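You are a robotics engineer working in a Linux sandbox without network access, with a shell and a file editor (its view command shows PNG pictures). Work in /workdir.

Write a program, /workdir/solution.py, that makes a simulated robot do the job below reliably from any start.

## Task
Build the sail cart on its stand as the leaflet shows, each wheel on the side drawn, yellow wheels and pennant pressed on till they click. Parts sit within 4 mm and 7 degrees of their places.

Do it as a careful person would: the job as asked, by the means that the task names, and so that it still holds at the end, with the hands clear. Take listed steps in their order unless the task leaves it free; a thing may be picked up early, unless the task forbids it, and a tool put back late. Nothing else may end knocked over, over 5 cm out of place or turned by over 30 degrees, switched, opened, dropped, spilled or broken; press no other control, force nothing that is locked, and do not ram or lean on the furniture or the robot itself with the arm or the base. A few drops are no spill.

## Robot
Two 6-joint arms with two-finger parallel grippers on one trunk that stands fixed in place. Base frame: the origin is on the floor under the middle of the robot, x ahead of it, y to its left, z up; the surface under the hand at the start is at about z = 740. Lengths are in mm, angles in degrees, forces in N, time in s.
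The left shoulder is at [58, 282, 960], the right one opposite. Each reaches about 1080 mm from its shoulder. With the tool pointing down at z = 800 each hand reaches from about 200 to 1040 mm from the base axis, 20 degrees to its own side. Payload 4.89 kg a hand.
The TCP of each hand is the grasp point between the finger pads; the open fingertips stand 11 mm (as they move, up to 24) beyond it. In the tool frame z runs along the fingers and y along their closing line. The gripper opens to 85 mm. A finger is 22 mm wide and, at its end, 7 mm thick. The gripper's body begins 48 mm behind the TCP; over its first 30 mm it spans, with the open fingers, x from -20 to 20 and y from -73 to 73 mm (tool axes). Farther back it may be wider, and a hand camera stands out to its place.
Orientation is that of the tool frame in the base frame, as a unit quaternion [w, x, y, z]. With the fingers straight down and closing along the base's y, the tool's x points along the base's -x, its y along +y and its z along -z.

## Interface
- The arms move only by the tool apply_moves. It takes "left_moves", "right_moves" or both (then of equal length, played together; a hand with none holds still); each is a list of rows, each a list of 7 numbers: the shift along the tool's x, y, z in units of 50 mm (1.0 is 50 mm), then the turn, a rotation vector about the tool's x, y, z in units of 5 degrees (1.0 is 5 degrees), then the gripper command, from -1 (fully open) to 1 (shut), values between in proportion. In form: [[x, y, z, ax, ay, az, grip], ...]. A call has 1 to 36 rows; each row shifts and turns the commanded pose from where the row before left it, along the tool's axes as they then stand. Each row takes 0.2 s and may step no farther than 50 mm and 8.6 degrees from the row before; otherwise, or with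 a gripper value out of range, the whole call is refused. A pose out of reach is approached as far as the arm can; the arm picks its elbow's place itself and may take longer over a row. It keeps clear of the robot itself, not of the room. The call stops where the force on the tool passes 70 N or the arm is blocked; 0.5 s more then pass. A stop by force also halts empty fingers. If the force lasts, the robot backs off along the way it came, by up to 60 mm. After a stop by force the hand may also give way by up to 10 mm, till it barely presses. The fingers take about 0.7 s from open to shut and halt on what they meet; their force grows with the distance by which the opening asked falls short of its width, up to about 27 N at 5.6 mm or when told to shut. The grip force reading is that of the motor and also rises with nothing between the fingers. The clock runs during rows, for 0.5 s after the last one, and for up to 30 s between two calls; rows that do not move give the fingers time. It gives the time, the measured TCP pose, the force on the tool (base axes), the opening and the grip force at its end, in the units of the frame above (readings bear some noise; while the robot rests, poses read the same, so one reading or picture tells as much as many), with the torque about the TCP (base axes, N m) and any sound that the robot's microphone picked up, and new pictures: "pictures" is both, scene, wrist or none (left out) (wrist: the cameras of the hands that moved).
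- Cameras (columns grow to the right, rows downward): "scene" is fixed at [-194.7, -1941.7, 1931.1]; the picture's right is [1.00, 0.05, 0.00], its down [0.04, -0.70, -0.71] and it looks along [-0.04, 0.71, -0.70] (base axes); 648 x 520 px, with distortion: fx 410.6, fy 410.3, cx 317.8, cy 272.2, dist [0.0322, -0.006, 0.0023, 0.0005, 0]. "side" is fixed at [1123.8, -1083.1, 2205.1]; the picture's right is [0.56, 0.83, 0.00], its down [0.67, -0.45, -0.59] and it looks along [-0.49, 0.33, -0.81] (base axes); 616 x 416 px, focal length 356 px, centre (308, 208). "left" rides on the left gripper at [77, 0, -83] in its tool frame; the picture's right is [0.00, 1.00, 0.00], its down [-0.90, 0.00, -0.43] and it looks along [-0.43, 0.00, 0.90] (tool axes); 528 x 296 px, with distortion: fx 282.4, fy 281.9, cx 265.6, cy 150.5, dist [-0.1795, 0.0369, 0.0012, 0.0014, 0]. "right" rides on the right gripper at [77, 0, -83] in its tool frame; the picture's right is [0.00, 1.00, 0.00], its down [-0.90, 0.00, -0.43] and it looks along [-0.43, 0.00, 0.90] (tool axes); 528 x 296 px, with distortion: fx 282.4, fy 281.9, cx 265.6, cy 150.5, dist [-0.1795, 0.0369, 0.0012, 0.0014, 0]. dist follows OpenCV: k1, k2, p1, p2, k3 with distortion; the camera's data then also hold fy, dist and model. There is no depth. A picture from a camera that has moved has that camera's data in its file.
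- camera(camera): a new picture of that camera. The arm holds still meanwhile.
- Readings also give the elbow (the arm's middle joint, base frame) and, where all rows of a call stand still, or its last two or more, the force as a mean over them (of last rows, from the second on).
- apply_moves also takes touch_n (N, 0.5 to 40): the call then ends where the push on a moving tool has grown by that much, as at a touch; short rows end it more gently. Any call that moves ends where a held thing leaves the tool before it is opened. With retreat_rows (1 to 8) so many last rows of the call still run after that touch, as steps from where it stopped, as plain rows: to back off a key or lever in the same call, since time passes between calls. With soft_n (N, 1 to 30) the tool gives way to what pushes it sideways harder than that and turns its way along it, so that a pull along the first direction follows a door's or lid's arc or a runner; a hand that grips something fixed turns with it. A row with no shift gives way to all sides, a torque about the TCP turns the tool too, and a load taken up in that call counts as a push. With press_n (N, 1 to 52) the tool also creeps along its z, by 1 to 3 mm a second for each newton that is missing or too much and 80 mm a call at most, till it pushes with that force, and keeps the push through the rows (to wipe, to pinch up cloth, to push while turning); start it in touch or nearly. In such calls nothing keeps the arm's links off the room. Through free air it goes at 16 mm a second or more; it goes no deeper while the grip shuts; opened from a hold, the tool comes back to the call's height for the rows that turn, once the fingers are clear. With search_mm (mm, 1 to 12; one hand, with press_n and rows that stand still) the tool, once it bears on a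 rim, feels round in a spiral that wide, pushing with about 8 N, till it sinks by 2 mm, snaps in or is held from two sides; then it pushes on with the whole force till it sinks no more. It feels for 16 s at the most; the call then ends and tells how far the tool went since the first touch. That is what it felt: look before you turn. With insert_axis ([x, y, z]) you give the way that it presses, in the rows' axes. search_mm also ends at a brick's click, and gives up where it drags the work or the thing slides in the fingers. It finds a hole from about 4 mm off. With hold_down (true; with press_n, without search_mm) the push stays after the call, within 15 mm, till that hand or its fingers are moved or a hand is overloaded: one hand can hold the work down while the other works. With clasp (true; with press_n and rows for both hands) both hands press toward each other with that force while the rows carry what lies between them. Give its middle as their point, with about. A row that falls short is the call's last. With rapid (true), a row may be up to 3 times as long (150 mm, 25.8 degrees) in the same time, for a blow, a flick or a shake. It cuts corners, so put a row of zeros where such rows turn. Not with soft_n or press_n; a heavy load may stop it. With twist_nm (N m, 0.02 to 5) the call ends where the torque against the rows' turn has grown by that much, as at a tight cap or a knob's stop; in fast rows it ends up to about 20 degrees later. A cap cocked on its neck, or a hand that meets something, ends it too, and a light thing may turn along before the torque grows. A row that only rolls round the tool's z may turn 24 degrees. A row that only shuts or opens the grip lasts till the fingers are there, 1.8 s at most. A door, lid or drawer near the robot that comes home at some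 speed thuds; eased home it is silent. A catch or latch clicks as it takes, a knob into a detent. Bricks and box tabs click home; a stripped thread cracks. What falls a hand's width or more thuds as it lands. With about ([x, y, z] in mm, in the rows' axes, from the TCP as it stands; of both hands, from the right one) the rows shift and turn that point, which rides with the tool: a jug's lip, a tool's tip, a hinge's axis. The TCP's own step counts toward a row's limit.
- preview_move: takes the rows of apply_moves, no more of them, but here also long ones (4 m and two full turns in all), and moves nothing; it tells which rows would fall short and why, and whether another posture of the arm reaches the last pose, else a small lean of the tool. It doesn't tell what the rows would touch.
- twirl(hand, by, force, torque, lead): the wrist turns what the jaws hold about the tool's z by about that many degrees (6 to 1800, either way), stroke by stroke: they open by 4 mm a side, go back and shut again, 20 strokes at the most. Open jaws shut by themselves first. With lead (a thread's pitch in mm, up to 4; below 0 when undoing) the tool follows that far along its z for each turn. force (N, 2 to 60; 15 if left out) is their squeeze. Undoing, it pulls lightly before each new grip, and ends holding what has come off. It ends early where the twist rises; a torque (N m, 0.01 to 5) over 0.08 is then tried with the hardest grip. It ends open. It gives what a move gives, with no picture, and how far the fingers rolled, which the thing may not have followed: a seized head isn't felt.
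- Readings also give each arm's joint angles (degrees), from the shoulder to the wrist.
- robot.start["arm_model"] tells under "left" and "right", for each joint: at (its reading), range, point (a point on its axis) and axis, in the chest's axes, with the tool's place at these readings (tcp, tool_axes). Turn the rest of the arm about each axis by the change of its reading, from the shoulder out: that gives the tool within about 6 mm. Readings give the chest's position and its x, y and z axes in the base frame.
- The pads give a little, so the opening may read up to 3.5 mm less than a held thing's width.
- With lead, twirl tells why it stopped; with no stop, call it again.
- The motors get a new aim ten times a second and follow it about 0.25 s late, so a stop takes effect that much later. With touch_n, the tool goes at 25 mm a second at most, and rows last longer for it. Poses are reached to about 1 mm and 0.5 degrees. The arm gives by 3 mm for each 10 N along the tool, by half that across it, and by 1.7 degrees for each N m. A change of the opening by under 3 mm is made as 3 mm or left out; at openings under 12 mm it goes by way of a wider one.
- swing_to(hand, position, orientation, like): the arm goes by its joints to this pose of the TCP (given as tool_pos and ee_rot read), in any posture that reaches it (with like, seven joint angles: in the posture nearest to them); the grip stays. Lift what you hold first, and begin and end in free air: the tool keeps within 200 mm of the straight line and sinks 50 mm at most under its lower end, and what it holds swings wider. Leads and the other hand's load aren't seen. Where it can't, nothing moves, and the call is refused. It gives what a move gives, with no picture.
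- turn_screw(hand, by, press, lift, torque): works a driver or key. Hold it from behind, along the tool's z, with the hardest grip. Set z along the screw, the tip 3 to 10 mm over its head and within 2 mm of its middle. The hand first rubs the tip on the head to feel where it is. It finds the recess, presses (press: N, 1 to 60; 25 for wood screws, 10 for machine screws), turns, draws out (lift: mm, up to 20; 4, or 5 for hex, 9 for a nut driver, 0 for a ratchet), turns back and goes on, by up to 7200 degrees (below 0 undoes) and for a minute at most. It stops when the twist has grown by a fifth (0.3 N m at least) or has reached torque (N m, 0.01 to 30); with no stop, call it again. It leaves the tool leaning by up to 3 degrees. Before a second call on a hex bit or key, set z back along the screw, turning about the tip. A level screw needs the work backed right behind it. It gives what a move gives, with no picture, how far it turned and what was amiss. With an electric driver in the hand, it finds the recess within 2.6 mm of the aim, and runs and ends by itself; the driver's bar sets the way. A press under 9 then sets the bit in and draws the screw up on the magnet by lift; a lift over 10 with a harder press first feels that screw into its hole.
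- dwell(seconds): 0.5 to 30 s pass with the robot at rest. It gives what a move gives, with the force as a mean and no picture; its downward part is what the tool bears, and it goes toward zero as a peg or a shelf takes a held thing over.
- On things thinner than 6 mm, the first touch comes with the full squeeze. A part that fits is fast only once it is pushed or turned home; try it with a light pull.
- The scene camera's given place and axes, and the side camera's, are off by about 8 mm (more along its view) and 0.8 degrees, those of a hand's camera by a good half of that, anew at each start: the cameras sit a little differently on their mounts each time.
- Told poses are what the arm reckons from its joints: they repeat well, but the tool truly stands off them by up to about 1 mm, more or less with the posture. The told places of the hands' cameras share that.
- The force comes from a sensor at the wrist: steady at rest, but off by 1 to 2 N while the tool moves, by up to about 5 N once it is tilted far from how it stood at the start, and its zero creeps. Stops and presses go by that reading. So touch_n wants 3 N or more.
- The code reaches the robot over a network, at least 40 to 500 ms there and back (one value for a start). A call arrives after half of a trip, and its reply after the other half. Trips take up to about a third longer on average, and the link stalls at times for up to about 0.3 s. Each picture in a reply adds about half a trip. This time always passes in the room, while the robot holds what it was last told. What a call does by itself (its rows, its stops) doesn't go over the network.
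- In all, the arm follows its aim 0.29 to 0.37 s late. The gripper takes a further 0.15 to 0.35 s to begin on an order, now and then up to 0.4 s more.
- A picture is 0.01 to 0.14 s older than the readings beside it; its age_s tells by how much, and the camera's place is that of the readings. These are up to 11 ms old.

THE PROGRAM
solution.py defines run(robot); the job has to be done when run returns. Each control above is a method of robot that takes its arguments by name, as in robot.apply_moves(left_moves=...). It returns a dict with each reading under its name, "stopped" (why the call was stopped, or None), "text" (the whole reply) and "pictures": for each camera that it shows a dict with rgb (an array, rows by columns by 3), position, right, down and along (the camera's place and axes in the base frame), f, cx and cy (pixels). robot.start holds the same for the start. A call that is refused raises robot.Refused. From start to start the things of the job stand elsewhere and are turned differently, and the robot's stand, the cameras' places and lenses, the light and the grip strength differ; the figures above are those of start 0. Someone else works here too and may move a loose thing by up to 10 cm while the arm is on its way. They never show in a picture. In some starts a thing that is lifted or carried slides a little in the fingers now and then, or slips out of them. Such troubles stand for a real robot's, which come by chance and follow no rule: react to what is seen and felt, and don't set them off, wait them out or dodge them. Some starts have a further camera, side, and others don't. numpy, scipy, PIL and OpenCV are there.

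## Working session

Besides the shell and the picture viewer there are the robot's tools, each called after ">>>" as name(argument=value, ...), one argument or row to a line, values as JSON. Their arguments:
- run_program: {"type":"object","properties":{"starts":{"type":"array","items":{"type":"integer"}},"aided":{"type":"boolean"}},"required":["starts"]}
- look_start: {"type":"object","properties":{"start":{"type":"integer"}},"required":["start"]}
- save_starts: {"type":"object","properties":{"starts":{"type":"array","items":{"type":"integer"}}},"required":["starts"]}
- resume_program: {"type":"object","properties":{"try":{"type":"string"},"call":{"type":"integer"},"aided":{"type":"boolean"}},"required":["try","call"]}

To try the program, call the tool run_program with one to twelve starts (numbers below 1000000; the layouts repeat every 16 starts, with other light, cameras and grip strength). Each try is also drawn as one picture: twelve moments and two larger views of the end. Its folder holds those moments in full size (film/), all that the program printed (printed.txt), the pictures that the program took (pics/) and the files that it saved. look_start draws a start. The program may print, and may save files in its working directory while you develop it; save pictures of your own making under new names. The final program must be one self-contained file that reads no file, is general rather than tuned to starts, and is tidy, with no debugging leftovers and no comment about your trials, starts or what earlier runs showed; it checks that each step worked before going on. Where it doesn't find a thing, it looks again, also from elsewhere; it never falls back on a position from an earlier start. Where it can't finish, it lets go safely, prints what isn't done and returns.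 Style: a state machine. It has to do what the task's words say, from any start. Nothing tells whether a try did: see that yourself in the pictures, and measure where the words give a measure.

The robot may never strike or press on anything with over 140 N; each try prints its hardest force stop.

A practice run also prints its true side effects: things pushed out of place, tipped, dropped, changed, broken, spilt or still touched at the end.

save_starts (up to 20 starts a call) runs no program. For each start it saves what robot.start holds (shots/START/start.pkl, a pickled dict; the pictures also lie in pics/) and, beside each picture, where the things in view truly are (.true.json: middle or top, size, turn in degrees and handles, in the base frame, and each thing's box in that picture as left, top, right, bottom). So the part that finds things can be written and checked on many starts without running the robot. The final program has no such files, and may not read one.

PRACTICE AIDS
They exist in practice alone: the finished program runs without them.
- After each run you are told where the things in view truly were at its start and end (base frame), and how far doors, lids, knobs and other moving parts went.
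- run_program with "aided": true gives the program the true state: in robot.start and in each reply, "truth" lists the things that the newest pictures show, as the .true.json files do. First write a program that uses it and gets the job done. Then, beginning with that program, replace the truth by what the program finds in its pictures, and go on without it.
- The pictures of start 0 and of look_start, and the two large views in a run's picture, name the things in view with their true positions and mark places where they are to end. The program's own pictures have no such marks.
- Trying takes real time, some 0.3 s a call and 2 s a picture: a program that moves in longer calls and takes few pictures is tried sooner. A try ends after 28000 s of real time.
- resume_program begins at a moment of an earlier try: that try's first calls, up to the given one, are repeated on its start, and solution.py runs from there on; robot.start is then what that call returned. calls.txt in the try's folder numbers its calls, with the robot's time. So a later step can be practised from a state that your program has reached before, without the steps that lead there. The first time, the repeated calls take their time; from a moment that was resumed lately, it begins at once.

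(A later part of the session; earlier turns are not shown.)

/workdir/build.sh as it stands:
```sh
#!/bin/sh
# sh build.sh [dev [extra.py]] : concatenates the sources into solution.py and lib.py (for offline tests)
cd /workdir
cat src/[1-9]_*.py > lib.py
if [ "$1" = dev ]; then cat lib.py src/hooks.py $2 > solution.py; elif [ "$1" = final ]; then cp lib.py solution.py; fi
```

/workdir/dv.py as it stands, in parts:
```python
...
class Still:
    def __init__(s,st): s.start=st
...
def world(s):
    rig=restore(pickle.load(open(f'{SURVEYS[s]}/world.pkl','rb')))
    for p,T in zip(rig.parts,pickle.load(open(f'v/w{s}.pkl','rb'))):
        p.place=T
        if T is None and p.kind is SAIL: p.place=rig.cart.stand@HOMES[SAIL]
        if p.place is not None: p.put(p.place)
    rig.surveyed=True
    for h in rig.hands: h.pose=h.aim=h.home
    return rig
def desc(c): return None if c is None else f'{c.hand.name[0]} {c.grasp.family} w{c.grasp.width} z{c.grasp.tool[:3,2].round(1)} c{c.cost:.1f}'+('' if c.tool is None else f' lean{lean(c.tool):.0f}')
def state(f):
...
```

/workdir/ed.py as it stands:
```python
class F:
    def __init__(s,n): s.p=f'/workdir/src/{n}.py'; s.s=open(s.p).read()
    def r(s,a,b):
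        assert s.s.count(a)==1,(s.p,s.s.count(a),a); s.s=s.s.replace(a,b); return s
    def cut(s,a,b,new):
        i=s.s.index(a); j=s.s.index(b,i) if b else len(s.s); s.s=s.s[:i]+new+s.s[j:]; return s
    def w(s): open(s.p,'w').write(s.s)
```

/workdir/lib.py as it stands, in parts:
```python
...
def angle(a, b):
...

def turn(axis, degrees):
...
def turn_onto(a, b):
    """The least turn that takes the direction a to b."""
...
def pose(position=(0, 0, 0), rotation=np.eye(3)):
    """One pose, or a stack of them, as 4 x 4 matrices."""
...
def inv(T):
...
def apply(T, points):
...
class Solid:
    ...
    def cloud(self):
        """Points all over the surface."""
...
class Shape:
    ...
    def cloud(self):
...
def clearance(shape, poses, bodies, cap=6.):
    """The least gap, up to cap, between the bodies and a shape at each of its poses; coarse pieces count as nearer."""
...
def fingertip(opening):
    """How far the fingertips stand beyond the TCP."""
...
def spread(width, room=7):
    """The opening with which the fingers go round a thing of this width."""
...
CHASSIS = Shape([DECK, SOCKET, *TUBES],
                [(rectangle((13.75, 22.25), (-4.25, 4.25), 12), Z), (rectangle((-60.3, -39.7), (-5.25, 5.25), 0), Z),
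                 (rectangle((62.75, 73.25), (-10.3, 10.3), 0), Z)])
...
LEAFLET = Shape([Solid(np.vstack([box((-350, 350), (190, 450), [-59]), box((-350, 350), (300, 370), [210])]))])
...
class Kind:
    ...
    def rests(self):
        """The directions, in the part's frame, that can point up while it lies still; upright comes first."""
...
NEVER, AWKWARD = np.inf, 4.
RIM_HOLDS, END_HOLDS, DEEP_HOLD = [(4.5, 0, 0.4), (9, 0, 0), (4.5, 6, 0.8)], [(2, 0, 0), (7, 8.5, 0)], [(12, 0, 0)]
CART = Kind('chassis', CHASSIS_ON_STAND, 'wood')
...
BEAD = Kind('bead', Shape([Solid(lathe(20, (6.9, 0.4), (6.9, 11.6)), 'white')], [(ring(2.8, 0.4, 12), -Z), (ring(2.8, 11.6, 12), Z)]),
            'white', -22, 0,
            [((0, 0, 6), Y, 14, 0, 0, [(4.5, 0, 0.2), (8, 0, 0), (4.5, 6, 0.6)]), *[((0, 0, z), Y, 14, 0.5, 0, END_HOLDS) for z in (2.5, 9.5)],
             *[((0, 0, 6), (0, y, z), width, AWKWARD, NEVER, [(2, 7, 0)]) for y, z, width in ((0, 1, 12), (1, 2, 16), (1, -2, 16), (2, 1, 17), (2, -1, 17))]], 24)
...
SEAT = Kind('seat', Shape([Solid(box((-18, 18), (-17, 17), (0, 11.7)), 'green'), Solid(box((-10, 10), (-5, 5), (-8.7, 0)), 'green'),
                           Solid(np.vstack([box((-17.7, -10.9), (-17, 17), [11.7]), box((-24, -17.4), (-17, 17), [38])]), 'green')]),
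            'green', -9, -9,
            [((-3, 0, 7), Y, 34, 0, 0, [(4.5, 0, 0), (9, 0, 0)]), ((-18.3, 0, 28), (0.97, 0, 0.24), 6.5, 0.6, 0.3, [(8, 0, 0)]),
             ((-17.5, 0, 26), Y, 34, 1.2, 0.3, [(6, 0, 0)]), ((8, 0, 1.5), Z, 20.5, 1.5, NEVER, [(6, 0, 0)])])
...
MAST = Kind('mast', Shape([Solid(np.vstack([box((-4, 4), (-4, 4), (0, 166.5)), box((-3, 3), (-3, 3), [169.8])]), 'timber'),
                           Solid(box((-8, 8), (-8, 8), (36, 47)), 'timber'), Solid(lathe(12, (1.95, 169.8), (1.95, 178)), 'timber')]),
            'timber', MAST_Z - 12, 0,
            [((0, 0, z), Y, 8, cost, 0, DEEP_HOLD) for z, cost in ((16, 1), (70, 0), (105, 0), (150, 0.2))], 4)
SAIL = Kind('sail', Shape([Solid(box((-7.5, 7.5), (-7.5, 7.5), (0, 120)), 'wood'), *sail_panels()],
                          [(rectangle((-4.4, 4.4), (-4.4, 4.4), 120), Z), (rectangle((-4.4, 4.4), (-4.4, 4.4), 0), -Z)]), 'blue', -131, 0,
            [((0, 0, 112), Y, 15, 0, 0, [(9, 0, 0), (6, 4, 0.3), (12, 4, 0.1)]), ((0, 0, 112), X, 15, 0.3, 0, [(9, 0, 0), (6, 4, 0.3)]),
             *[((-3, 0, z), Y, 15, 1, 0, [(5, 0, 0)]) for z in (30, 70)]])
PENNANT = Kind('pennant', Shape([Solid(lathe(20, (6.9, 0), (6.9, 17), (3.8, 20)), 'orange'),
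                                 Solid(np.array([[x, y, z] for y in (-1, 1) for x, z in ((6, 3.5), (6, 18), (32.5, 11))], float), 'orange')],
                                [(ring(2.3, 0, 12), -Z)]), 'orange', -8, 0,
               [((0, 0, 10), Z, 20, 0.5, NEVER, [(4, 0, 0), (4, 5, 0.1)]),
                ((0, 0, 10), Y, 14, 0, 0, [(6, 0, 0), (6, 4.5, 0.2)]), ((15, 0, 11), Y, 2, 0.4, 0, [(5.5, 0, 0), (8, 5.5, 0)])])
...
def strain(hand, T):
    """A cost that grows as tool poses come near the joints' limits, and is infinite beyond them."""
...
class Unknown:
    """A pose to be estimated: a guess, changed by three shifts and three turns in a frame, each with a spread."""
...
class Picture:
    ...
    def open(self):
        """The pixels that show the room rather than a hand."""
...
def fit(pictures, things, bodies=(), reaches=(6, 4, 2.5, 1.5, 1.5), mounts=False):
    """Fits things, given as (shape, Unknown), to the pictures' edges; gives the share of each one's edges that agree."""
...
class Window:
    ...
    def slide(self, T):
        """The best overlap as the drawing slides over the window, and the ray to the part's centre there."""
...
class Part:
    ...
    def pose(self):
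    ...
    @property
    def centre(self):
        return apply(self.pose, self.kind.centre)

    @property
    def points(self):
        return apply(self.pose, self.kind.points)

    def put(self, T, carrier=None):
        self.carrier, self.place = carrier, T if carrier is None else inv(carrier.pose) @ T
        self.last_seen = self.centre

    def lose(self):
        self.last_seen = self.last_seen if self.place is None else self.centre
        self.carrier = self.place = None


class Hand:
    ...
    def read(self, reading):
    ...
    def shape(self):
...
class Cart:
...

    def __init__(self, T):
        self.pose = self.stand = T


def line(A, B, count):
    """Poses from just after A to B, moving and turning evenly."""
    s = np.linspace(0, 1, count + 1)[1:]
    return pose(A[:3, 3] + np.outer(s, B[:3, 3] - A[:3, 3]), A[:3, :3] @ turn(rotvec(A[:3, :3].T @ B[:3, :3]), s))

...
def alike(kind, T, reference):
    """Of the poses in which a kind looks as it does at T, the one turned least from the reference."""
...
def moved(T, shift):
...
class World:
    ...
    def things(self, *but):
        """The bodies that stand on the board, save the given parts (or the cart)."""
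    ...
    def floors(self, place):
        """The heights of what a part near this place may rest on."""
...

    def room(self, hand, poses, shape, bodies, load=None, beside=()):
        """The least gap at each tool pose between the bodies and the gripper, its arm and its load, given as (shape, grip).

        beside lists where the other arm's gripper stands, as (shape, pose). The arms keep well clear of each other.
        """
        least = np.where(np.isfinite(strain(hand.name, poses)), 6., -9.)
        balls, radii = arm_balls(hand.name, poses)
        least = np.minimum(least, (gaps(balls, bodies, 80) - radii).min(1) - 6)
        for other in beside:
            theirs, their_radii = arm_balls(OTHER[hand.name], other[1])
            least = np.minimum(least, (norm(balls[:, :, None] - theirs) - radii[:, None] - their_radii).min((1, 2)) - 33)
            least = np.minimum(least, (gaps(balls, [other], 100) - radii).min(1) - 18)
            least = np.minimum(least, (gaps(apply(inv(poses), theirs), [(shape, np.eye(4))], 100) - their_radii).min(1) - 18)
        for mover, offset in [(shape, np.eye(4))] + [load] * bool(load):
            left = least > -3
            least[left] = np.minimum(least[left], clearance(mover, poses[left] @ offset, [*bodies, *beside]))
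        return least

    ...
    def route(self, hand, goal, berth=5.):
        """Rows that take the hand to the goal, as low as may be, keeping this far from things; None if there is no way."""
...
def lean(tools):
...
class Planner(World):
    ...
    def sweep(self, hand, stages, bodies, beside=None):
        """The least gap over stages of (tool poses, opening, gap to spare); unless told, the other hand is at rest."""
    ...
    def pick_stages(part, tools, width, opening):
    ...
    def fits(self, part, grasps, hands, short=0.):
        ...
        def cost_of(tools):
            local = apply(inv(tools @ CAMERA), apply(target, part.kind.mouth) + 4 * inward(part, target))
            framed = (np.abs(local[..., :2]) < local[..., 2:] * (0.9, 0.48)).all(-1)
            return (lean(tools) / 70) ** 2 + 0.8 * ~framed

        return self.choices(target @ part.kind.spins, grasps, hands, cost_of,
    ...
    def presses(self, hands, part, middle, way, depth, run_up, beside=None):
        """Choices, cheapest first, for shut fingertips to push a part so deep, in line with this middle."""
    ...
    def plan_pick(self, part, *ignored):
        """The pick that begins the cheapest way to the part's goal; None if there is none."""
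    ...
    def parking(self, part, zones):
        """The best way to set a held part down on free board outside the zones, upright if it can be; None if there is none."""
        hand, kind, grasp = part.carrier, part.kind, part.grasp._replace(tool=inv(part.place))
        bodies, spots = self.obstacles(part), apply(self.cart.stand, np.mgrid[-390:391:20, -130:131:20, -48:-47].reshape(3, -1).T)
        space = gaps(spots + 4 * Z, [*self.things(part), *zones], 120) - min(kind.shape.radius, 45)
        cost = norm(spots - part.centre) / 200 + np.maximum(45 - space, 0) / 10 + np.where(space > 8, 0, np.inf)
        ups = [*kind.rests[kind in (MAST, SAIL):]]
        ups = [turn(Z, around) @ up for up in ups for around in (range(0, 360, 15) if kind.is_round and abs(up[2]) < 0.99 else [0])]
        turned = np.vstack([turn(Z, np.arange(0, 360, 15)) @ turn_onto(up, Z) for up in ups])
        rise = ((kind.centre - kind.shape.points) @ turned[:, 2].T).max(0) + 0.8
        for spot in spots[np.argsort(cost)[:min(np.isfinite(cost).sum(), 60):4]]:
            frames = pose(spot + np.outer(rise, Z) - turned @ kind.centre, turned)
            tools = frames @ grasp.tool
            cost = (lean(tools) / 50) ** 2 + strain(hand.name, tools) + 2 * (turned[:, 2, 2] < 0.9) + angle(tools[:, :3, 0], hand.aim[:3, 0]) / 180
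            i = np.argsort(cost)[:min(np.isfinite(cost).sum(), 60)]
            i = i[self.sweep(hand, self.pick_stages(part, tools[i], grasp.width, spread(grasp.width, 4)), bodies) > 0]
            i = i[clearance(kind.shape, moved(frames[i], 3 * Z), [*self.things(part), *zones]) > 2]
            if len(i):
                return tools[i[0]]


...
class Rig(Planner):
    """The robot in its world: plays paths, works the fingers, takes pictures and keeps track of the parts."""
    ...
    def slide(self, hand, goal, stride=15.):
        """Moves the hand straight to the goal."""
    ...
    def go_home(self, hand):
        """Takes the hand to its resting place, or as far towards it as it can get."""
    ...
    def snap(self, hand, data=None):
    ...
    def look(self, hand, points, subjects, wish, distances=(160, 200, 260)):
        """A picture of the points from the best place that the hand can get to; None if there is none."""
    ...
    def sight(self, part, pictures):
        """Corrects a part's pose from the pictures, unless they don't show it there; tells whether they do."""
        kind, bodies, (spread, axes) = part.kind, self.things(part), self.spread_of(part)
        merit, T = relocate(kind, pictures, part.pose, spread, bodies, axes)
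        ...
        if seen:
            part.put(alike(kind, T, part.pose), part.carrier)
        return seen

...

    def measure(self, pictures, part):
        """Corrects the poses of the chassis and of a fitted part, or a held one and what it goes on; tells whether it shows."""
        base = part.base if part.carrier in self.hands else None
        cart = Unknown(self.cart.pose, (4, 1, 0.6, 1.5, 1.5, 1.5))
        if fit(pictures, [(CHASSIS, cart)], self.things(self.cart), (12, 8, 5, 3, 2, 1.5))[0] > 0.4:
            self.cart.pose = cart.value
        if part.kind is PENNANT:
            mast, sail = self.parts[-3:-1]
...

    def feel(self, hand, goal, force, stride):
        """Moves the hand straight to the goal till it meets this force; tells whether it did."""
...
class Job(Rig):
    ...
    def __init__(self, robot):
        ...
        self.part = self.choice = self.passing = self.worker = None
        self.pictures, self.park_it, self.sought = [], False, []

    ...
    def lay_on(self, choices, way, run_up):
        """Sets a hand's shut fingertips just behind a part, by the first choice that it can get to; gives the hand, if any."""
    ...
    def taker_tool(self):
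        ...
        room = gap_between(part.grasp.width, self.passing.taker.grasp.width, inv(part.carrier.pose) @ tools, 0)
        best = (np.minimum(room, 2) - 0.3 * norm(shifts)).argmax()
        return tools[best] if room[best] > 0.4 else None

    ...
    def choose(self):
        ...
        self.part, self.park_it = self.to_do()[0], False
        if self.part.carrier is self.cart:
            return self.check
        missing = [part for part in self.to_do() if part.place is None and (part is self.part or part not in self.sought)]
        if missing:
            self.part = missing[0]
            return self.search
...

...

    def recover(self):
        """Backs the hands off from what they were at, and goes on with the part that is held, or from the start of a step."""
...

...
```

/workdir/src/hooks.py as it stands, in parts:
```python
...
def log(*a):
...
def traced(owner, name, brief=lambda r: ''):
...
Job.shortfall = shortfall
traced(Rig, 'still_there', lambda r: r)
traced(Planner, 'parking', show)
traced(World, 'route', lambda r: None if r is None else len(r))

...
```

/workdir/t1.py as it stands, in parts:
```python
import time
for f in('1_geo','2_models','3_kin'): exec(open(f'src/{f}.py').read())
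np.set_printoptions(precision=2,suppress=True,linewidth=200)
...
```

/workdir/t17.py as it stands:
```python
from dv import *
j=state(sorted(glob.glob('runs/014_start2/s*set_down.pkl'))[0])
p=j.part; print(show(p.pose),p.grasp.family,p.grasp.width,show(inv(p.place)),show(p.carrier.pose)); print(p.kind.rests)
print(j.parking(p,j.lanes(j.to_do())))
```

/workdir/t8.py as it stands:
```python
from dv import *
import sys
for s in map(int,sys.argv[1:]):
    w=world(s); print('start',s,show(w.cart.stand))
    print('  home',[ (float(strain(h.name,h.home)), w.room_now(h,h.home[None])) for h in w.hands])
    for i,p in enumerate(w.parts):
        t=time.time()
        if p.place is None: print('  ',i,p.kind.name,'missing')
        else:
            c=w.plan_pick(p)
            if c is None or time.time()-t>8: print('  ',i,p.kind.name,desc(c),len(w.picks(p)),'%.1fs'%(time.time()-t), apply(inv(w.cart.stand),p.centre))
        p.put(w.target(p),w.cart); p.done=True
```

```bash
cd /workdir; python3 - <<'E'
from ed import F
F('2_models').r("[(2, 0, 0), (7, 8.5, 0)]","[(3.3, 0, 0), (7, 8.5, 0)]").w()
F('5_world').r("""    def __init__(self, T):
        self.pose = self.stand = T
""","""    def __init__(self, T):
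        self.kind, self.pose, self.stand = CART, T, T

    @property
    def creep(self):
        \"\"\"How far the chassis has slid forward on the stand.\"\"\"
        return (inv(self.stand) @ self.pose)[0, 3]
""").r("""    def room(self, hand, poses, shape""","""    def grounded(self, kind, T):
        \"\"\"The pose of a loose part, brought onto the floor that it all but rests on.\"\"\"
        gap = min(apply(T, kind.shape.points)[:, 2].min() - self.floors(T[:3, 3]), key=abs)
        return moved(T, Z * (np.clip(gap, -0.3, 0.4) - gap)) if abs(gap) < 2.5 else T

    def room(self, hand, poses, shape""").w()
F('6_grasp').r("""            return (lean(tools) / 70) ** 2 + 0.8 * ~framed
""","""            return (lean(tools) / 70) ** 2 + 0.8 * ~framed + 0.3 * (np.arange(tools.shape[1]) > 0) * (part.kind is MAST)
""").cut("        ups = [*kind.rests[kind in","",'''        ups = [turn(Z, around) @ up for up in kind.rests[kind in (MAST, SAIL):]
               for around in (range(0, 360, 15) if kind.is_round and abs(up[2]) < 0.99 else [0])]
        turned = np.vstack([turn(Z, np.arange(0, 360, 15)) @ turn_onto(up, Z) for up in [*ups, part.pose[2, :3]]])
        depths = [((kind.centre - points) @ turned[:, 2].T).max(0) for points in (kind.shape.points, apply(grasp.tool, hand.shape.points))]
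        fall = np.maximum(depths[1] + 1 - depths[0], 0)
        turn_cost = np.where(fall < 15, fall / 3, np.inf) + 2 * (turned[:, 2, 2] < 0.9) + 4 * (np.arange(len(turned)) >= 24 * len(ups))
        for spot in spots[np.argsort(cost)[:min(np.isfinite(cost).sum(), 60):4]]:
            frames = pose(spot + np.outer(depths[0] + fall + 0.8, Z) - turned @ kind.centre, turned)
            tools = frames @ grasp.tool
            cost = turn_cost + (lean(tools) / 50) ** 2 + strain(hand.name, tools) + angle(tools[:, :3, 0], hand.aim[:3, 0]) / 180
            i = np.argsort(cost)[:min(np.isfinite(cost).sum(), 120)]
            i = i[self.sweep(hand, self.pick_stages(part, tools[i], grasp.width, spread(grasp.width, 4)), bodies) > 0]
            i = i[clearance(kind.shape, moved(frames[i], 3 * Z), [*self.things(part), *zones]) > 2]
            if len(i):
                return tools[i[0]]
''').w()
F('7_rig').r("""            part.put(alike(kind, T, part.pose), part.carrier)
""","""            part.put(alike(kind, T if part.carrier else self.grounded(kind, T), part.pose), part.carrier)
""").r("""    def measure(self, pictures, part):""","""    def measure_cart(self, pictures):
        cart = Unknown(self.cart.pose, (4, 1, 0.6, 1.5, 1.5, 1.5))
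        if fit(pictures, [(CHASSIS, cart)], self.things(self.cart), (12, 8, 5, 3, 2, 1.5))[0] > 0.4:
            self.cart.pose = cart.value

    def measure(self, pictures, part):""").r("""        cart = Unknown(self.cart.pose, (4, 1, 0.6, 1.5, 1.5, 1.5))
        if fit(pictures, [(CHASSIS, cart)], self.things(self.cart), (12, 8, 5, 3, 2, 1.5))[0] > 0.4:
            self.cart.pose = cart.value
        if part.kind is PENNANT:""","""        self.measure_cart(pictures)
        if part.kind is PENNANT:""").w()
F('8_job').r("""        if self.part.carrier is self.cart:
            return self.check
""","""        if self.part.carrier is self.cart:
            return self.check
        if self.part.kind is SEAT and abs(self.cart.creep) > 1.5 and self.centrings < 3:
            return self.centre
""").r("self.pictures, self.park_it, self.sought = [], False, []","self.pictures, self.park_it, self.sought, self.centrings = [], False, [], 0").r(
"""    def recover(self):""","""    def centre(self):
        \"\"\"Pushes the chassis back to the middle of its stand, from which it creeps as the wheels are pressed on.\"\"\"
        cart, self.centrings = self.cart, self.centrings + 1
        way, length = -np.sign(cart.creep) * cart.pose[:3, 0], abs(cart.creep)
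        for hand in self.hands:
            self.go_home(hand)
        hand = self.lay_on(self.presses(self.hands, cart, apply(cart.pose, -6 * Z), way, length, 14), way, 14)
        if hand:
            self.feel(hand, moved(hand.aim, way * (length + 2)), 6, 1.3)
            cart.pose = moved(cart.pose, way * length)
            self.slide(hand, hand.refuge)
            picture = self.look(hand, apply(cart.pose, CHASSIS.cloud[::90]), [cart], lambda views: 6 * views[:, 2, 2])
            self.measure_cart([picture] if picture else [self.snap(hand)])
        return self.choose

    def recover(self):""").w()
F('hooks').r("traced(Rig, 'still_there', lambda r: r)","traced(Rig, 'still_there', lambda r: r)\n_mc = Rig.measure_cart\nRig.measure_cart = lambda self, p: (_mc(self, p), log('  creep', round(self.cart.creep, 1)))").w()
E
sh build.sh; python3 t17.py; cat > t18.py <<'E'
from dv import *
for s in 3,6,15:
    f=[f for f in sorted(glob.glob(f'runs/014_start{s}/s*_inspect.pkl')) if state(f).part.kind is SEAT and not state(f).park_it][0]
    j=state(f); cart=j.cart; cart.kind=CART
    for h in j.hands: h.pose=h.aim=h.home; h.opening=0
    way=-np.sign(cart.creep)*cart.pose[:3,0]
    ch=j.presses(j.hands, cart, apply(cart.pose, -6 * Z), way, abs(cart.creep), 14)
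    print(s,cart.creep,[desc(c) for c in ch[:3]], apply(inv(cart.pose),apply(ch[0].tool,fingertip(0)*Z)), j.route(ch[0].hand,moved(ch[0].tool,-14*way)) is not None)
E
python3 t18.py; (python3 t8.py 0 1 2 3 5 7 > v/a.txt 2>&1 & python3 t8.py 9 10 12 13 14 15 > v/b.txt 2>&1; wait); cat v/a.txt v/b.txt | grep -v "home\|^start"
```

```text
[601.7 118.1 769.6] z[-0.38  0.01  0.93] x[ 0.93 -0.03  0.38] (0, 4.5, 0) 52 [ 3.1 -2.1 21.9] z[-0.22  0.13 -0.97] x[ 0.84 -0.48 -0.26] [596.2 116.  791.1] z[ 0.16  0.13 -0.98] x[ 0.86 -0.51  0.07]
[[ 0.  0.  1.]
 [ 0.  0. -1.]
 [ 1.  0.  0.]]
[[ -0.    -1.    -0.   724.62]
 [ -0.97   0.     0.26 231.45]
 [ -0.26   0.    -0.97 775.52]
 [  0.     0.     0.     1.  ]]
3 3.3485922992914965 ['l -90 w0 z[-1.  0.  0.] c0.5 lean1', 'l 90 w0 z[1. 0. 0.] c0.5 lean1', 'r -90 w0 z[-1.  0.  0.] c0.5 lean1'] [101.   0.  -6.] True
6 3.4059027876849512 ['l -90 w0 z[-1.  0.  0.] c0.5 lean0', 'l 90 w0 z[1. 0. 0.] c0.5 lean0', 'r -90 w0 z[-1.  0.  0.] c0.5 lean0'] [101.   0.  -6.] True
15 1.7244776608408046 ['l -90 w0 z[-1.  0.  0.] c0.5 lean0', 'l 90 w0 z[1. 0. 0.] c0.5 lean0', 'r -90 w0 z[-1.  0.  0.] c0.5 lean0'] [101.   0.  -6.] True
   2 bead None 0 2.2s [-360.56  176.93  -52.07]
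   3 bead None 17 14.9s [-239.25  125.05  -42.32]
   2 bead None 0 2.5s [-230.69  185.22  -53.37]
   3 bead None 34 19.8s [-165.96  -20.3   -42.43]
   2 bead None 17 15.3s [-230.48  162.27  -42.24]
   3 bead None 33 18.8s [-173.19  -35.53  -42.09]
   2 bead None 32 19.4s [-254.97  -80.7   -42.48]
   2 bead None 22 19.0s [-71.76 143.84 -42.34]
   3 bead None 23 16.2s [-135.59  110.82  -42.3 ]
   2 bead None 17 17.5s [-254.13   -8.58  -42.38]
   3 bead None 15 9.2s [-238.05   64.36  -42.77]
   2 bead None 17 17.4s [-360.02   66.99  -42.25]
   3 bead None 16 19.8s [-399.     56.11  -42.19]
   3 bead None 22 18.1s [-359.77  -56.72  -42.51]
   2 bead None 0 2.0s [-620.23 -215.36  -55.86]
   4 yellow wheel None 0 0.8s [-407.19  -27.62  -43.43]
   3 bead None 24 21.8s [-154.75  -14.18  -42.93]
```

```bash
cd /workdir; python3 - <<'E'
from ed import F
F('2_models').r("[(3.3, 0, 0), (7, 8.5, 0)]","[(3, 0, 0), (7, 8.5, 0)]").w()
F('8_job').r("np.minimum(room, 2) - 0.3","np.minimum(room, 1.5) - 0.3").w()
s=open('dv.py').read()
s=s.replace("if p.place is not None: p.put(p.place)","if p.place is not None: p.put(rig.grounded(p.kind,p.place))")
open('dv.py','w').write(s)
s=open('t8.py').read()
s=s.replace("            c=w.plan_pick(p)","            w.leeway=np.clip(apply(inv(w.cart.stand), p.points)[:, 1].max() + 20 - LEAFLET.low[1], 0, 60); c=w.plan_pick(p)").replace("if c is None or time","if p.kind is BEAD or c is None or time")
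open('t8.py','w').write(s)
E
sh build.sh; (python3 t8.py 0 1 2 3 5 7 > v/a.txt 2>&1 & python3 t8.py 9 10 12 13 14 15 > v/b.txt 2>&1; wait); cat v/a.txt v/b.txt | grep -v "home\|^start" | cut -c1-80
```

```text
   2 bead r (2, 7, 8.5) w14 z[-1.   0.  -0.3] c4.4 lean75 37 4.9s [ -62.02 -132.
   3 bead l (2, 7, 8.5) w14 z[ 0.9  0.  -0.5] c3.6 lean59 36 3.9s [-264.91 -118.
   2 bead r (2, 7, 8.5) w14 z[ 0.9  0.  -0.5] c2.6 lean60 36 4.0s [-221.04 -164.
   3 bead l (2, 7, 8.5) w14 z[ 0.9  0.  -0.5] c3.0 lean60 36 4.8s [-240.   -127.
   2 bead None 24 16.4s [-360.56  176.93  -52.07]
   3 bead l (2, 3, 0) w14 z[ 0.  0. -1.] c0.5 lean1 17 3.5s [-239.25  125.05  -4
   2 bead l (2, 3, 0) w14 z[ 0.  0. -1.] c0.8 lean0 7 2.8s [-230.69  185.22  -53
   3 bead l (2, 3, 0) w14 z[ 0.  0. -1.] c0.5 lean1 34 5.1s [-165.96  -20.3   -4
   2 bead l (2, 3, 0) w14 z[ 0.  0. -1.] c0.5 lean1 17 3.4s [-230.48  162.27  -4
   3 bead l (2, 3, 0) w14 z[ 0.  0. -1.] c0.5 lean1 33 5.6s [-173.19  -35.53  -4
   2 bead r (2, 3, 0) w14 z[ 0.  0. -1.] c0.5 lean1 34 5.3s [-254.97  -80.7   -4
   3 bead l (0, 4.5, 6) w14 z[-1.  0. -0.] c2.3 lean0 16 3.3s [-449.44   57.68  
   2 bead l (2, 3, 0) w14 z[ 0.  0. -1.] c0.5 lean0 22 4.3s [-71.76 143.84 -42.3
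   3 bead l (2, 3, 0) w14 z[ 0.  0. -1.] c0.5 lean0 23 3.9s [-135.59  110.82  -4
   2 bead l (2, 3, 0) w14 z[ 0.  0. -1.] c0.5 lean1 17 3.2s [-254.13   -8.58  -4
   3 bead l (2, 3, 0) w14 z[ 0.  0. -1.] c0.5 lean0 17 8.3s [-238.05   64.36  -4
   2 bead l (2, 3, 0) w14 z[ 0.  0. -1.] c0.5 lean1 17 3.7s [-360.02   66.99  -4
   3 bead l (2, 3, 0) w14 z[ 0.  0. -1.] c0.5 lean1 16 3.7s [-399.     56.11  -4
   2 bead l (2, 7, 8.5) w14 z[-0.9  0.  -0.5] c2.9 lean60 1 3.3s [-99.94  13.11 
   3 bead l (2, 3, 0) w14 z[ 0.  0. -1.] c0.5 lean1 24 3.9s [-359.77  -56.72  -4
   2 bead None 0 2.0s [-620.23 -215.36  -55.86]
   3 bead l (0, 4.5, 6) w14 z[-1.  0. -0.] c2.3 lean2 16 2.7s [-440.77   32.72  
   2 bead r (2, 7, 8.5) w14 z[ 0.9  0.  -0.5] c4.2 lean60 35 4.2s [-334.09 -151.
   3 bead l (2, 3, 0) w14 z[ 0.  0. -1.] c0.5 lean0 34 5.4s [-154.75  -14.18  -4
```

```bash
cd /workdir; sh build.sh dev
```

```text
(no output)
```

>>> run_program(
  starts=[16,17,18,19,20,21,22,26,28,29,34,42],
)

```text
start 16: the program ran to its end; ended at 1353 s after 708 calls; force stops 0; side effects: none; picture: runs/015_start16/film.png
truly, at the start (base frame, mm): wheel axle middle [691.0, 325.0, 803.0], turned 178.0 degrees; axle bead middle [607.0, 310.0, 757.0], turned 48.0 degrees; wheel axle middle [752.0, 489.0, 797.0], turned -69.0 degrees; axle bead middle [593.0, 107.0, 757.0], turned -43.0 degrees; cart mast middle [825.0, -145.0, 840.0], turned -90.0 degrees; striped sail middle [796.0, -265.0, 811.0], turned 180.0 degrees; cart seat middle [712.0, -350.0, 774.0], turned 173.0 degrees; cart nose middle [671.0, -256.0, 764.0], turned -117.0 degrees; cart wheel middle [815.0, 271.0, 757.0], turned 93.0 degrees; cart wheel middle [641.0, 431.0, 757.0], turned -169.0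 degrees; mast pennant middle [570.0, -236.0, 756.0], turned -94.0 degrees; cart chassis middle [725.0, 45.0, 793.0], turned -90.0 degrees; sail cart board middle [725.0, 45.0, 766.0], turned -90.0 degrees
truly, at the end (base frame, mm): wheel axle middle [724.0, 105.0, 780.0], turned -91.0 degrees; axle bead middle [760.0, 104.0, 780.0], turned -91.0 degrees; wheel axle middle [722.0, -15.0, 780.0], turned 89.0 degrees; cart mast middle [725.0, 27.0, 878.0], turned -91.0 degrees; striped sail middle [725.0, 28.0, 897.0], turned -91.0 degrees; cart seat middle [725.0, 98.0, 813.0], turned -91.0 degrees; cart nose middle [724.0, -32.0, 803.0], turned -91.0 degrees; cart wheel middle [771.0, -16.0, 780.0], turned -91.0 degrees; cart wheel middle [773.0, 104.0, 780.0], turned -91.0 degrees; mast pennant middle [725.0, 14.0, 968.0], turned -90.0 degrees

start 17: the program ran to its end; ended at 1550 s after 702 calls; force stops 0; side effects: none; picture: runs/015_start17/film.png
truly, at the start (base frame, mm): wheel axle middle [568.0, 512.0, 803.0], turned 111.0 degrees; axle bead middle [497.0, 335.0, 757.0], turned -156.0 degrees; wheel axle middle [739.0, 128.0, 803.0], turned 50.0 degrees; cart mast middle [725.0, -95.0, 840.0], turned -90.0 degrees; striped sail middle [696.0, -215.0, 811.0], turned 180.0 degrees; cart seat middle [506.0, -68.0, 774.0], turned 16.0 degrees; cart nose middle [552.0, -228.0, 764.0], turned 12.0 degrees; cart wheel middle [782.0, 465.0, 757.0], turned -88.0 degrees; cart wheel middle [490.0, 255.0, 757.0], turned 63.0 degrees; mast pennant middle [491.0, -166.0, 756.0], turned 51.0 degrees; cart chassis middle [625.0, 95.0, 793.0], turned -90.0 degrees; sail cart board middle [625.0, 95.0, 766.0], turned -90.0 degrees
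truly, at the end (base frame, mm): wheel axle middle [623.0, 154.0, 780.0], turned 90.0 degrees; wheel axle middle [623.0, 34.0, 780.0], turned -90.0 degrees; cart mast middle [625.0, 76.0, 878.0], turned -90.0 degrees; striped sail middle [626.0, 77.0, 897.0], turned -90.0 degrees; cart seat middle [625.0, 147.0, 813.0], turned -90.0 degrees; cart nose middle [624.0, 17.0, 803.0], turned -91.0 degrees; cart wheel middle [672.0, 154.0, 780.0], turned 90.0 degrees; cart wheel middle [672.0, 34.0, 780.0], turned 90.0 degrees; mast pennant middle [625.0, 64.0, 968.0], turned -90.0 degrees
truly, parts that move: brown mailer left front ear turns from 90 (shut) to 0 (open) degrees: -0 at the start, -0 to -0 on the way, -0 at the end

start 18: the program ran to its end; ended at 1475 s after 763 calls; force stops 0; side effects: none; picture: runs/015_start18/film.png
truly, at the start (base frame, mm): wheel axle middle [780.0, 286.0, 803.0], turned 49.0 degrees; axle bead middle [952.0, 405.0, 746.0], turned 89.0 degrees; wheel axle middle [582.0, 229.0, 797.0], turned -124.0 degrees; axle bead middle [900.0, 284.0, 757.0], turned -22.0 degrees; cart mast middle [875.0, -145.0, 840.0], turned -90.0 degrees; striped sail middle [846.0, -265.0, 811.0], turned 180.0 degrees; cart seat middle [614.0, -373.0, 774.0], turned 56.0 degrees; cart nose middle [626.0, -251.0, 764.0], turned -33.0 degrees; cart wheel middle [654.0, 396.0, 757.0], turned 168.0 degrees; cart wheel middle [599.0, 118.0, 756.0], turned 152.0 degrees; mast pennant middle [795.0, -184.0, 756.0], turned 23.0 degrees; cart chassis middle [775.0, 45.0, 793.0], turned -90.0 degrees; sail cart board middle [775.0, 45.0, 766.0], turned -90.0 degrees; brown mailer front wall middle [706.0, 85.0, 636.0], turned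 to 0.0 degrees (shut 90.0, open 0.0)
truly, at the end (base frame, mm): wheel axle middle [773.0, -16.0, 780.0], turned -90.0 degrees; wheel axle middle [774.0, 104.0, 780.0], turned 90.0 degrees; cart mast middle [775.0, 26.0, 878.0], turned -90.0 degrees; striped sail middle [776.0, 27.0, 897.0], turned -91.0 degrees; cart seat middle [776.0, 97.0, 813.0], turned -90.0 degrees; cart nose middle [775.0, -33.0, 803.0], turned -91.0 degrees; cart wheel middle [822.0, -16.0, 780.0], turned -90.0 degrees; cart wheel middle [822.0, 104.0, 780.0], turned 90.0 degrees; mast pennant middle [776.0, 13.0, 968.0], turned -90.0 degrees
truly, parts that move: brown mailer front wall turns from 90 (shut) to 0 (open) degrees: 0 at the start, 0 to 0 on the way, 0 at the end; brown mailer right front ear turns from 90 (shut) to 0 (open) degrees: -0 at the start, -0 to -0 on the way, -0 at the end
carry: the yellow wheel left the fingers

start 19: the program ran to its end; ended at 1445 s after 736 calls; force stops 0; side effects: none; picture: runs/015_start19/film.png
truly, at the start (base frame, mm): wheel axle middle [481.0, 374.0, 797.0], turned -32.0 degrees; axle bead middle [655.0, 261.0, 757.0], turned 84.0 degrees; wheel axle middle [522.0, -11.0, 803.0], turned -18.0 degrees; axle bead middle [861.0, 326.0, 746.0], turned 0.0 degrees; cart mast middle [775.0, -95.0, 840.0], turned -90.0 degrees; striped sail middle [746.0, -215.0, 811.0], turned 180.0 degrees; cart seat middle [767.0, -36.0, 774.0], turned -31.0 degrees; cart nose middle [666.0, -148.0, 764.0], turned -173.0 degrees; cart wheel middle [779.0, 242.0, 757.0], turned 147.0 degrees; cart wheel middle [767.0, 89.0, 757.0], turned -35.0 degrees; mast pennant middle [659.0, -270.0, 756.0], turned 45.0 degrees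; cart chassis middle [675.0, 95.0, 793.0], turned -90.0 degrees; sail cart board middle [675.0, 95.0, 766.0], turned -90.0 degrees
truly, at the end (base frame, mm): wheel axle middle [674.0, 152.0, 780.0], turned 90.0 degrees; wheel axle middle [673.0, 32.0, 780.0], turned 90.0 degrees; cart mast middle [675.0, 74.0, 878.0], turned -90.0 degrees; striped sail middle [675.0, 75.0, 897.0], turned -90.0 degrees; cart seat middle [675.0, 145.0, 813.0], turned -89.0 degrees; cart nose middle [675.0, 15.0, 803.0], turned -91.0 degrees; cart wheel middle [723.0, 152.0, 780.0], turned -90.0 degrees; cart wheel middle [722.0, 32.0, 780.0], turned 90.0 degrees; mast pennant middle [675.0, 62.0, 968.0], turned -91.0 degrees

start 20: the program ran to its end; ended at 1485 s after 775 calls; force stops 0; side effects: none; picture: runs/015_start20/film.png
truly, at the start (base frame, mm): wheel axle middle [765.0, 349.0, 803.0], turned 53.0 degrees; axle bead middle [770.0, 418.0, 757.0], turned 18.0 degrees; wheel axle middle [489.0, 78.0, 803.0], turned 99.0 degrees; cart mast middle [725.0, -95.0, 840.0], turned -90.0 degrees; striped sail middle [696.0, -215.0, 811.0], turned 180.0 degrees; cart seat middle [737.0, -35.0, 774.0], turned -139.0 degrees; cart nose middle [632.0, -216.0, 764.0], turned 92.0 degrees; cart wheel middle [661.0, 222.0, 757.0], turned -86.0 degrees; cart wheel middle [754.0, 98.0, 757.0], turned 120.0 degrees; mast pennant middle [759.0, -242.0, 756.0], turned 98.0 degrees; cart chassis middle [625.0, 95.0, 793.0], turned -90.0 degrees; sail cart board middle [625.0, 95.0, 766.0], turned -90.0 degrees; sail cart leaflet middle [925.0, -12.0, 873.0], turned -90.0 degrees
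truly, at the end (base frame, mm): wheel axle middle [624.0, 155.0, 780.0], turned -90.0 degrees; wheel axle middle [623.0, 35.0, 780.0], turned 90.0 degrees; cart mast middle [626.0, 77.0, 878.0], turned -91.0 degrees; striped sail middle [626.0, 78.0, 897.0], turned -91.0 degrees; cart seat middle [625.0, 148.0, 813.0], turned -90.0 degrees; cart nose middle [625.0, 18.0, 803.0], turned -90.0 degrees; cart wheel middle [672.0, 35.0, 780.0], turned 90.0 degrees; cart wheel middle [673.0, 155.0, 780.0], turned -90.0 degrees; mast pennant middle [626.0, 65.0, 968.0], turned -90.0 degrees
pick: the left hand fell short
inspect: the left hand fell short

start 21: the program ran to its end; ended at 1762 s after 966 calls; force stops 0; side effects: none; picture: runs/015_start21/film.png
truly, at the start (base frame, mm): wheel axle middle [532.0, 322.0, 797.0], turned -117.0 degrees; axle bead middle [888.0, 275.0, 757.0], turned 99.0 degrees; wheel axle middle [772.0, 237.0, 803.0], turned 123.0 degrees; axle bead middle [690.0, 218.0, 757.0], turned 64.0 degrees; cart mast middle [825.0, -145.0, 840.0], turned -90.0 degrees; striped sail middle [796.0, -265.0, 811.0], turned 180.0 degrees; cart seat middle [559.0, 21.0, 774.0], turned -34.0 degrees; cart nose middle [844.0, -265.0, 764.0], turned 88.0 degrees; cart wheel middle [831.0, 29.0, 757.0], turned -173.0 degrees; cart wheel middle [863.0, 407.0, 757.0], turned 73.0 degrees; mast pennant middle [606.0, -310.0, 756.0], turned -34.0 degrees; cart chassis middle [725.0, 45.0, 793.0], turned -90.0 degrees; sail cart board middle [725.0, 45.0, 766.0], turned -90.0 degrees
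truly, at the end (base frame, mm): wheel axle middle [723.0, 104.0, 780.0], turned 90.0 degrees; wheel axle middle [723.0, -16.0, 780.0], turned -90.0 degrees; cart mast middle [725.0, 26.0, 878.0], turned -91.0 degrees; striped sail middle [725.0, 27.0, 897.0], turned -91.0 degrees; cart seat middle [725.0, 96.0, 813.0], turned -90.0 degrees; cart nose middle [725.0, -33.0, 803.0], turned -90.0 degrees; cart wheel middle [772.0, 104.0, 780.0], turned -90.0 degrees; cart wheel middle [772.0, -16.0, 780.0], turned 90.0 degrees; mast pennant middle [725.0, 13.0, 968.0], turned -90.0 degrees
truly, parts that move: brown mailer front wall turns from 90 (shut) to 0 (open) degrees: 0 at the start, 0 to 0 on the way, 0 at the end; brown mailer left front ear turns from 90 (shut) to 0 (open) degrees: -0 at the start, -0 to -0 on the way, -0 at the end
hand_over: the bead has shifted in the hand
hand_over: the bead has shifted in the hand
set_down: the bead left the fingers
carry: the seat left the fingers
align: the left hand fell short
carry: the sail left the fingers

start 22: the program ran to its end; ended at 1472 s after 792 calls; force stops 0; side effects: none; picture: runs/015_start22/film.png
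truly, at the start (base frame, mm): wheel axle middle [596.0, 480.0, 803.0], turned -91.0 degrees; axle bead middle [804.0, 429.0, 757.0], turned 141.0 degrees; wheel axle middle [723.0, 256.0, 803.0], turned -156.0 degrees; axle bead middle [691.0, 425.0, 757.0], turned 148.0 degrees; cart mast middle [825.0, -95.0, 840.0], turned -90.0 degrees; striped sail middle [796.0, -215.0, 811.0], turned 180.0 degrees; cart seat middle [747.0, -104.0, 774.0], turned 151.0 degrees; cart nose middle [597.0, -229.0, 764.0], turned -53.0 degrees; cart wheel middle [882.0, 410.0, 757.0], turned -45.0 degrees; cart wheel middle [563.0, 159.0, 757.0], turned -166.0 degrees; mast pennant middle [852.0, -162.0, 756.0], turned -9.0 degrees
truly, at the end (base frame, mm): wheel axle middle [724.0, 154.0, 780.0], turned 90.0 degrees; wheel axle middle [723.0, 34.0, 780.0], turned 89.0 degrees; axle bead middle [759.0, 34.0, 780.0], turned -90.0 degrees; cart mast middle [725.0, 76.0, 878.0], turned -90.0 degrees; striped sail middle [724.0, 76.0, 897.0], turned -91.0 degrees; cart seat middle [725.0, 147.0, 813.0], turned -91.0 degrees; cart nose middle [725.0, 17.0, 803.0], turned -91.0 degrees; cart wheel middle [773.0, 153.0, 780.0], turned 90.0 degrees; cart wheel middle [772.0, 34.0, 780.0], turned -91.0 degrees; mast pennant middle [725.0, 63.0, 968.0], turned -91.0 degrees
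carry: the nose left the fingers

start 26: the program ran to its end; ended at 2281 s after 993 calls; force stops 0; side effects: none; picture: runs/015_start26/film.png
truly, at the start (base frame, mm): wheel axle middle [764.0, 517.0, 803.0], turned 76.0 degrees; axle bead middle [766.0, 399.0, 757.0], turned -59.0 degrees; wheel axle middle [879.0, 477.0, 803.0], turned 70.0 degrees; axle bead middle [839.0, 383.0, 757.0], turned -168.0 degrees; cart mast middle [875.0, -45.0, 840.0], turned -90.0 degrees; striped sail middle [846.0, -165.0, 811.0], turned 180.0 degrees; cart seat middle [655.0, -19.0, 774.0], turned -100.0 degrees; cart nose middle [650.0, -157.0, 764.0], turned -99.0 degrees; cart wheel middle [822.0, 312.0, 757.0], turned 157.0 degrees; cart wheel middle [845.0, 170.0, 757.0], turned -109.0 degrees; mast pennant middle [660.0, -211.0, 756.0], turned 18.0 degrees; cart chassis middle [775.0, 145.0, 793.0], turned -90.0 degrees; sail cart board middle [775.0, 145.0, 766.0], turned -90.0 degrees
truly, at the end (base frame, mm): wheel axle middle [773.0, 84.0, 780.0], turned -90.0 degrees; wheel axle middle [774.0, 204.0, 780.0], turned 90.0 degrees; axle bead middle [810.0, 204.0, 780.0], turned -90.0 degrees; cart mast middle [812.0, 404.0, 758.0], turned 38.0 degrees; striped sail middle [846.0, -165.0, 811.0], turned 180.0 degrees; cart seat middle [775.0, 197.0, 813.0], turned -91.0 degrees; cart nose middle [775.0, 68.0, 803.0], turned -91.0 degrees; cart wheel middle [822.0, 84.0, 780.0], turned -90.0 degrees; cart wheel middle [823.0, 204.0, 780.0], turned -90.0 degrees; mast pennant middle [660.0, -211.0, 756.0], turned 18.0 degrees
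align: the mast is not seen in the hand
align: the mast is not seen in the hand
align: the mast is not seen in the hand
Not done: mast, sail, pennant

start 28: the program ran to its end; ended at 1397 s after 769 calls; force stops 0; side effects: none; picture: runs/015_start28/film.png
truly, at the start (base frame, mm): wheel axle middle [697.0, 192.0, 803.0], turned -174.0 degrees; axle bead middle [731.0, 444.0, 757.0], turned -26.0 degrees; wheel axle middle [545.0, 167.0, 803.0], turned -60.0 degrees; axle bead middle [742.0, 405.0, 757.0], turned 36.0 degrees; cart mast middle [775.0, -145.0, 840.0], turned -90.0 degrees; striped sail middle [746.0, -265.0, 811.0], turned 180.0 degrees; cart seat middle [571.0, -109.0, 775.0], turned -73.0 degrees; cart nose middle [542.0, -319.0, 764.0], turned 177.0 degrees; cart wheel middle [540.0, 321.0, 757.0], turned -150.0 degrees; cart wheel middle [816.0, 196.0, 757.0], turned 178.0 degrees; mast pennant middle [813.0, -222.0, 756.0], turned -119.0 degrees; cart chassis middle [675.0, 45.0, 793.0], turned -90.0 degrees; sail cart board middle [675.0, 45.0, 766.0], turned -90.0 degrees
truly, at the end (base frame, mm): wheel axle middle [674.0, -15.0, 780.0], turned 90.0 degrees; wheel axle middle [673.0, 105.0, 780.0], turned 90.0 degrees; cart mast middle [676.0, 28.0, 878.0], turned -90.0 degrees; striped sail middle [676.0, 28.0, 897.0], turned -90.0 degrees; cart seat middle [675.0, 98.0, 813.0], turned -89.0 degrees; cart nose middle [676.0, -31.0, 803.0], turned -90.0 degrees; cart wheel middle [722.0, 106.0, 780.0], turned 90.0 degrees; cart wheel middle [723.0, -14.0, 780.0], turned 90.0 degrees; mast pennant middle [676.0, 15.0, 968.0], turned -89.0 degrees
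insert: the mast does not go in

start 29: the program ran to its end; ended at 1571 s after 834 calls; force stops 0; side effects: none; picture: runs/015_start29/film.png
truly, at the start (base frame, mm): wheel axle middle [762.0, 242.0, 803.0], turned -8.0 degrees; axle bead middle [668.0, 405.0, 757.0], turned 61.0 degrees; wheel axle middle [824.0, 128.0, 803.0], turned -28.0 degrees; axle bead middle [738.0, 145.0, 757.0], turned -116.0 degrees; cart mast middle [825.0, -145.0, 840.0], turned -90.0 degrees; striped sail middle [796.0, -265.0, 811.0], turned 180.0 degrees; cart seat middle [729.0, -137.0, 774.0], turned 130.0 degrees; cart nose middle [637.0, -287.0, 764.0], turned 55.0 degrees; cart wheel middle [689.0, 321.0, 757.0], turned 8.0 degrees; cart wheel middle [592.0, 101.0, 757.0], turned 98.0 degrees; mast pennant middle [560.0, -171.0, 755.0], turned -112.0 degrees; cart chassis middle [725.0, 45.0, 793.0], turned -90.0 degrees; sail cart board middle [725.0, 45.0, 766.0], turned -90.0 degrees; brown mailer left inner wall middle [735.0, 269.0, 636.0], turned to -0.0 degrees (shut 90.0, open 0.0); brown mailer left front ear middle [658.0, 201.0, 636.0], turned to -0.0 degrees (shut 90.0, open 0.0); brown mailer left outer wall middle [735.0, 209.0, 636.0], turned to -0.0 degrees (shut 90.0, open 0.0)
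truly, at the end (base frame, mm): wheel axle middle [722.0, -14.0, 780.0], turned -90.0 degrees; wheel axle middle [723.0, 106.0, 780.0], turned 90.0 degrees; cart mast middle [725.0, 28.0, 878.0], turned -91.0 degrees; striped sail middle [725.0, 29.0, 897.0], turned -91.0 degrees; cart seat middle [725.0, 99.0, 813.0], turned -90.0 degrees; cart nose middle [725.0, -31.0, 803.0], turned -90.0 degrees; cart wheel middle [772.0, 106.0, 780.0], turned -90.0 degrees; cart wheel middle [771.0, -14.0, 780.0], turned -90.0 degrees; mast pennant middle [725.0, 15.0, 968.0], turned -90.0 degrees
truly, parts that move: brown mailer left inner wall turns from 90 (shut) to 0 (open) degrees: -0 at the start, -0 to -0 on the way, -0 at the end; brown mailer left front ear turns from 90 (shut) to 0 (open) degrees: -0 at the start, -0 to -0 on the way, -0 at the end; brown mailer left outer wall turns from 90 (shut) to 0 (open) degrees: -0 at the start, -0 to -0 on the way, -0 at the end; brown mailer front wall turns from 90 (shut) to 0 (open) degrees: 0 at the start, 0 to 0 on the way, 0 at the end; brown mailer right outer wall turns from 90 (shut) to 0 (open) degrees: -0 at the start, -0 to -0 on the way, -0 at the end; brown mailer right front ear turns from 90 (shut) to 0 (open) degrees: -0 at the start, -0 to -0 on the way, -0 at the end; brown mailer right inner wall turns from 90 (shut) to 0 (open) degrees: -0 at the start, -0 to -0 on the way, -0 at the end

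start 34: the program ran to its end; ended at 1326 s after 691 calls; force stops 0; side effects: none; picture: runs/015_start34/film.png
truly, at the start (base frame, mm): wheel axle middle [780.0, 286.0, 803.0], turned 49.0 degrees; axle bead middle [952.0, 405.0, 746.0], turned 89.0 degrees; wheel axle middle [582.0, 229.0, 797.0], turned -124.0 degrees; axle bead middle [900.0, 284.0, 757.0], turned -22.0 degrees; cart mast middle [875.0, -145.0, 840.0], turned -90.0 degrees; striped sail middle [846.0, -265.0, 811.0], turned 180.0 degrees; cart seat middle [614.0, -373.0, 774.0], turned 56.0 degrees; cart nose middle [626.0, -251.0, 764.0], turned -33.0 degrees; cart wheel middle [654.0, 396.0, 757.0], turned 168.0 degrees; cart wheel middle [599.0, 118.0, 756.0], turned 152.0 degrees; mast pennant middle [795.0, -184.0, 756.0], turned 23.0 degrees; cart chassis middle [775.0, 45.0, 793.0], turned -90.0 degrees
truly, at the end (base frame, mm): wheel axle middle [772.0, -16.0, 780.0], turned -90.0 degrees; wheel axle middle [773.0, 104.0, 780.0], turned -90.0 degrees; cart mast middle [775.0, 26.0, 878.0], turned -90.0 degrees; striped sail middle [775.0, 27.0, 897.0], turned -90.0 degrees; cart seat middle [775.0, 97.0, 813.0], turned -91.0 degrees; cart nose middle [774.0, -33.0, 803.0], turned -91.0 degrees; cart wheel middle [821.0, -16.0, 780.0], turned -90.0 degrees; cart wheel middle [822.0, 104.0, 780.0], turned 90.0 degrees; mast pennant middle [795.0, -184.0, 756.0], turned 23.0 degrees
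nudge: no way to take the sail
nudge: no way to take the sail
nudge: no way to take the sail
nudge: no way to take the sail

start 42: the program ran to its end; ended at 231 s after 109 calls; force stops 0; side effects: none; picture: runs/015_start42/film.png
truly, at the start (base frame, mm): wheel axle middle [764.0, 517.0, 803.0], turned 76.0 degrees; axle bead middle [766.0, 399.0, 757.0], turned -59.0 degrees; wheel axle middle [879.0, 477.0, 803.0], turned 70.0 degrees; axle bead middle [839.0, 383.0, 757.0], turned -168.0 degrees; cart mast middle [875.0, -45.0, 840.0], turned -90.0 degrees; striped sail middle [846.0, -165.0, 811.0], turned 180.0 degrees; cart seat middle [655.0, -19.0, 774.0], turned -100.0 degrees; cart nose middle [650.0, -157.0, 764.0], turned -99.0 degrees; cart wheel middle [822.0, 312.0, 757.0], turned 157.0 degrees; cart wheel middle [845.0, 170.0, 757.0], turned -109.0 degrees; mast pennant middle [660.0, -211.0, 756.0], turned 18.0 degrees; cart chassis middle [775.0, 145.0, 793.0], turned -90.0 degrees; sail cart board middle [775.0, 145.0, 766.0], turned -90.0 degrees
truly, at the end (base frame, mm): wheel axle middle [778.0, 517.0, 803.0], turned 102.0 degrees; axle bead middle [766.0, 399.0, 757.0], turned -59.0 degrees; wheel axle middle [879.0, 477.0, 803.0], turned 70.0 degrees; axle bead middle [839.0, 383.0, 757.0], turned -168.0 degrees; cart mast middle [875.0, -45.0, 840.0], turned -90.0 degrees; striped sail middle [846.0, -165.0, 811.0], turned 180.0 degrees; cart seat middle [655.0, -19.0, 774.0], turned -100.0 degrees; cart nose middle [650.0, -157.0, 764.0], turned -99.0 degrees; cart wheel middle [822.0, 312.0, 757.0], turned 157.0 degrees; cart wheel middle [845.0, 170.0, 757.0], turned -109.0 degrees; mast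 pennant middle [660.0, -211.0, 756.0], turned 18.0 degrees; cart chassis middle [775.0, 145.0, 793.0], turned -90.0 degrees; sail cart board middle [775.0, 145.0, 766.0], turned -90.0 degrees
pick: the left hand fell short
inspect: the left hand fell short
pick: the left hand fell short
inspect: the left hand fell short
pick: the left hand fell short
```

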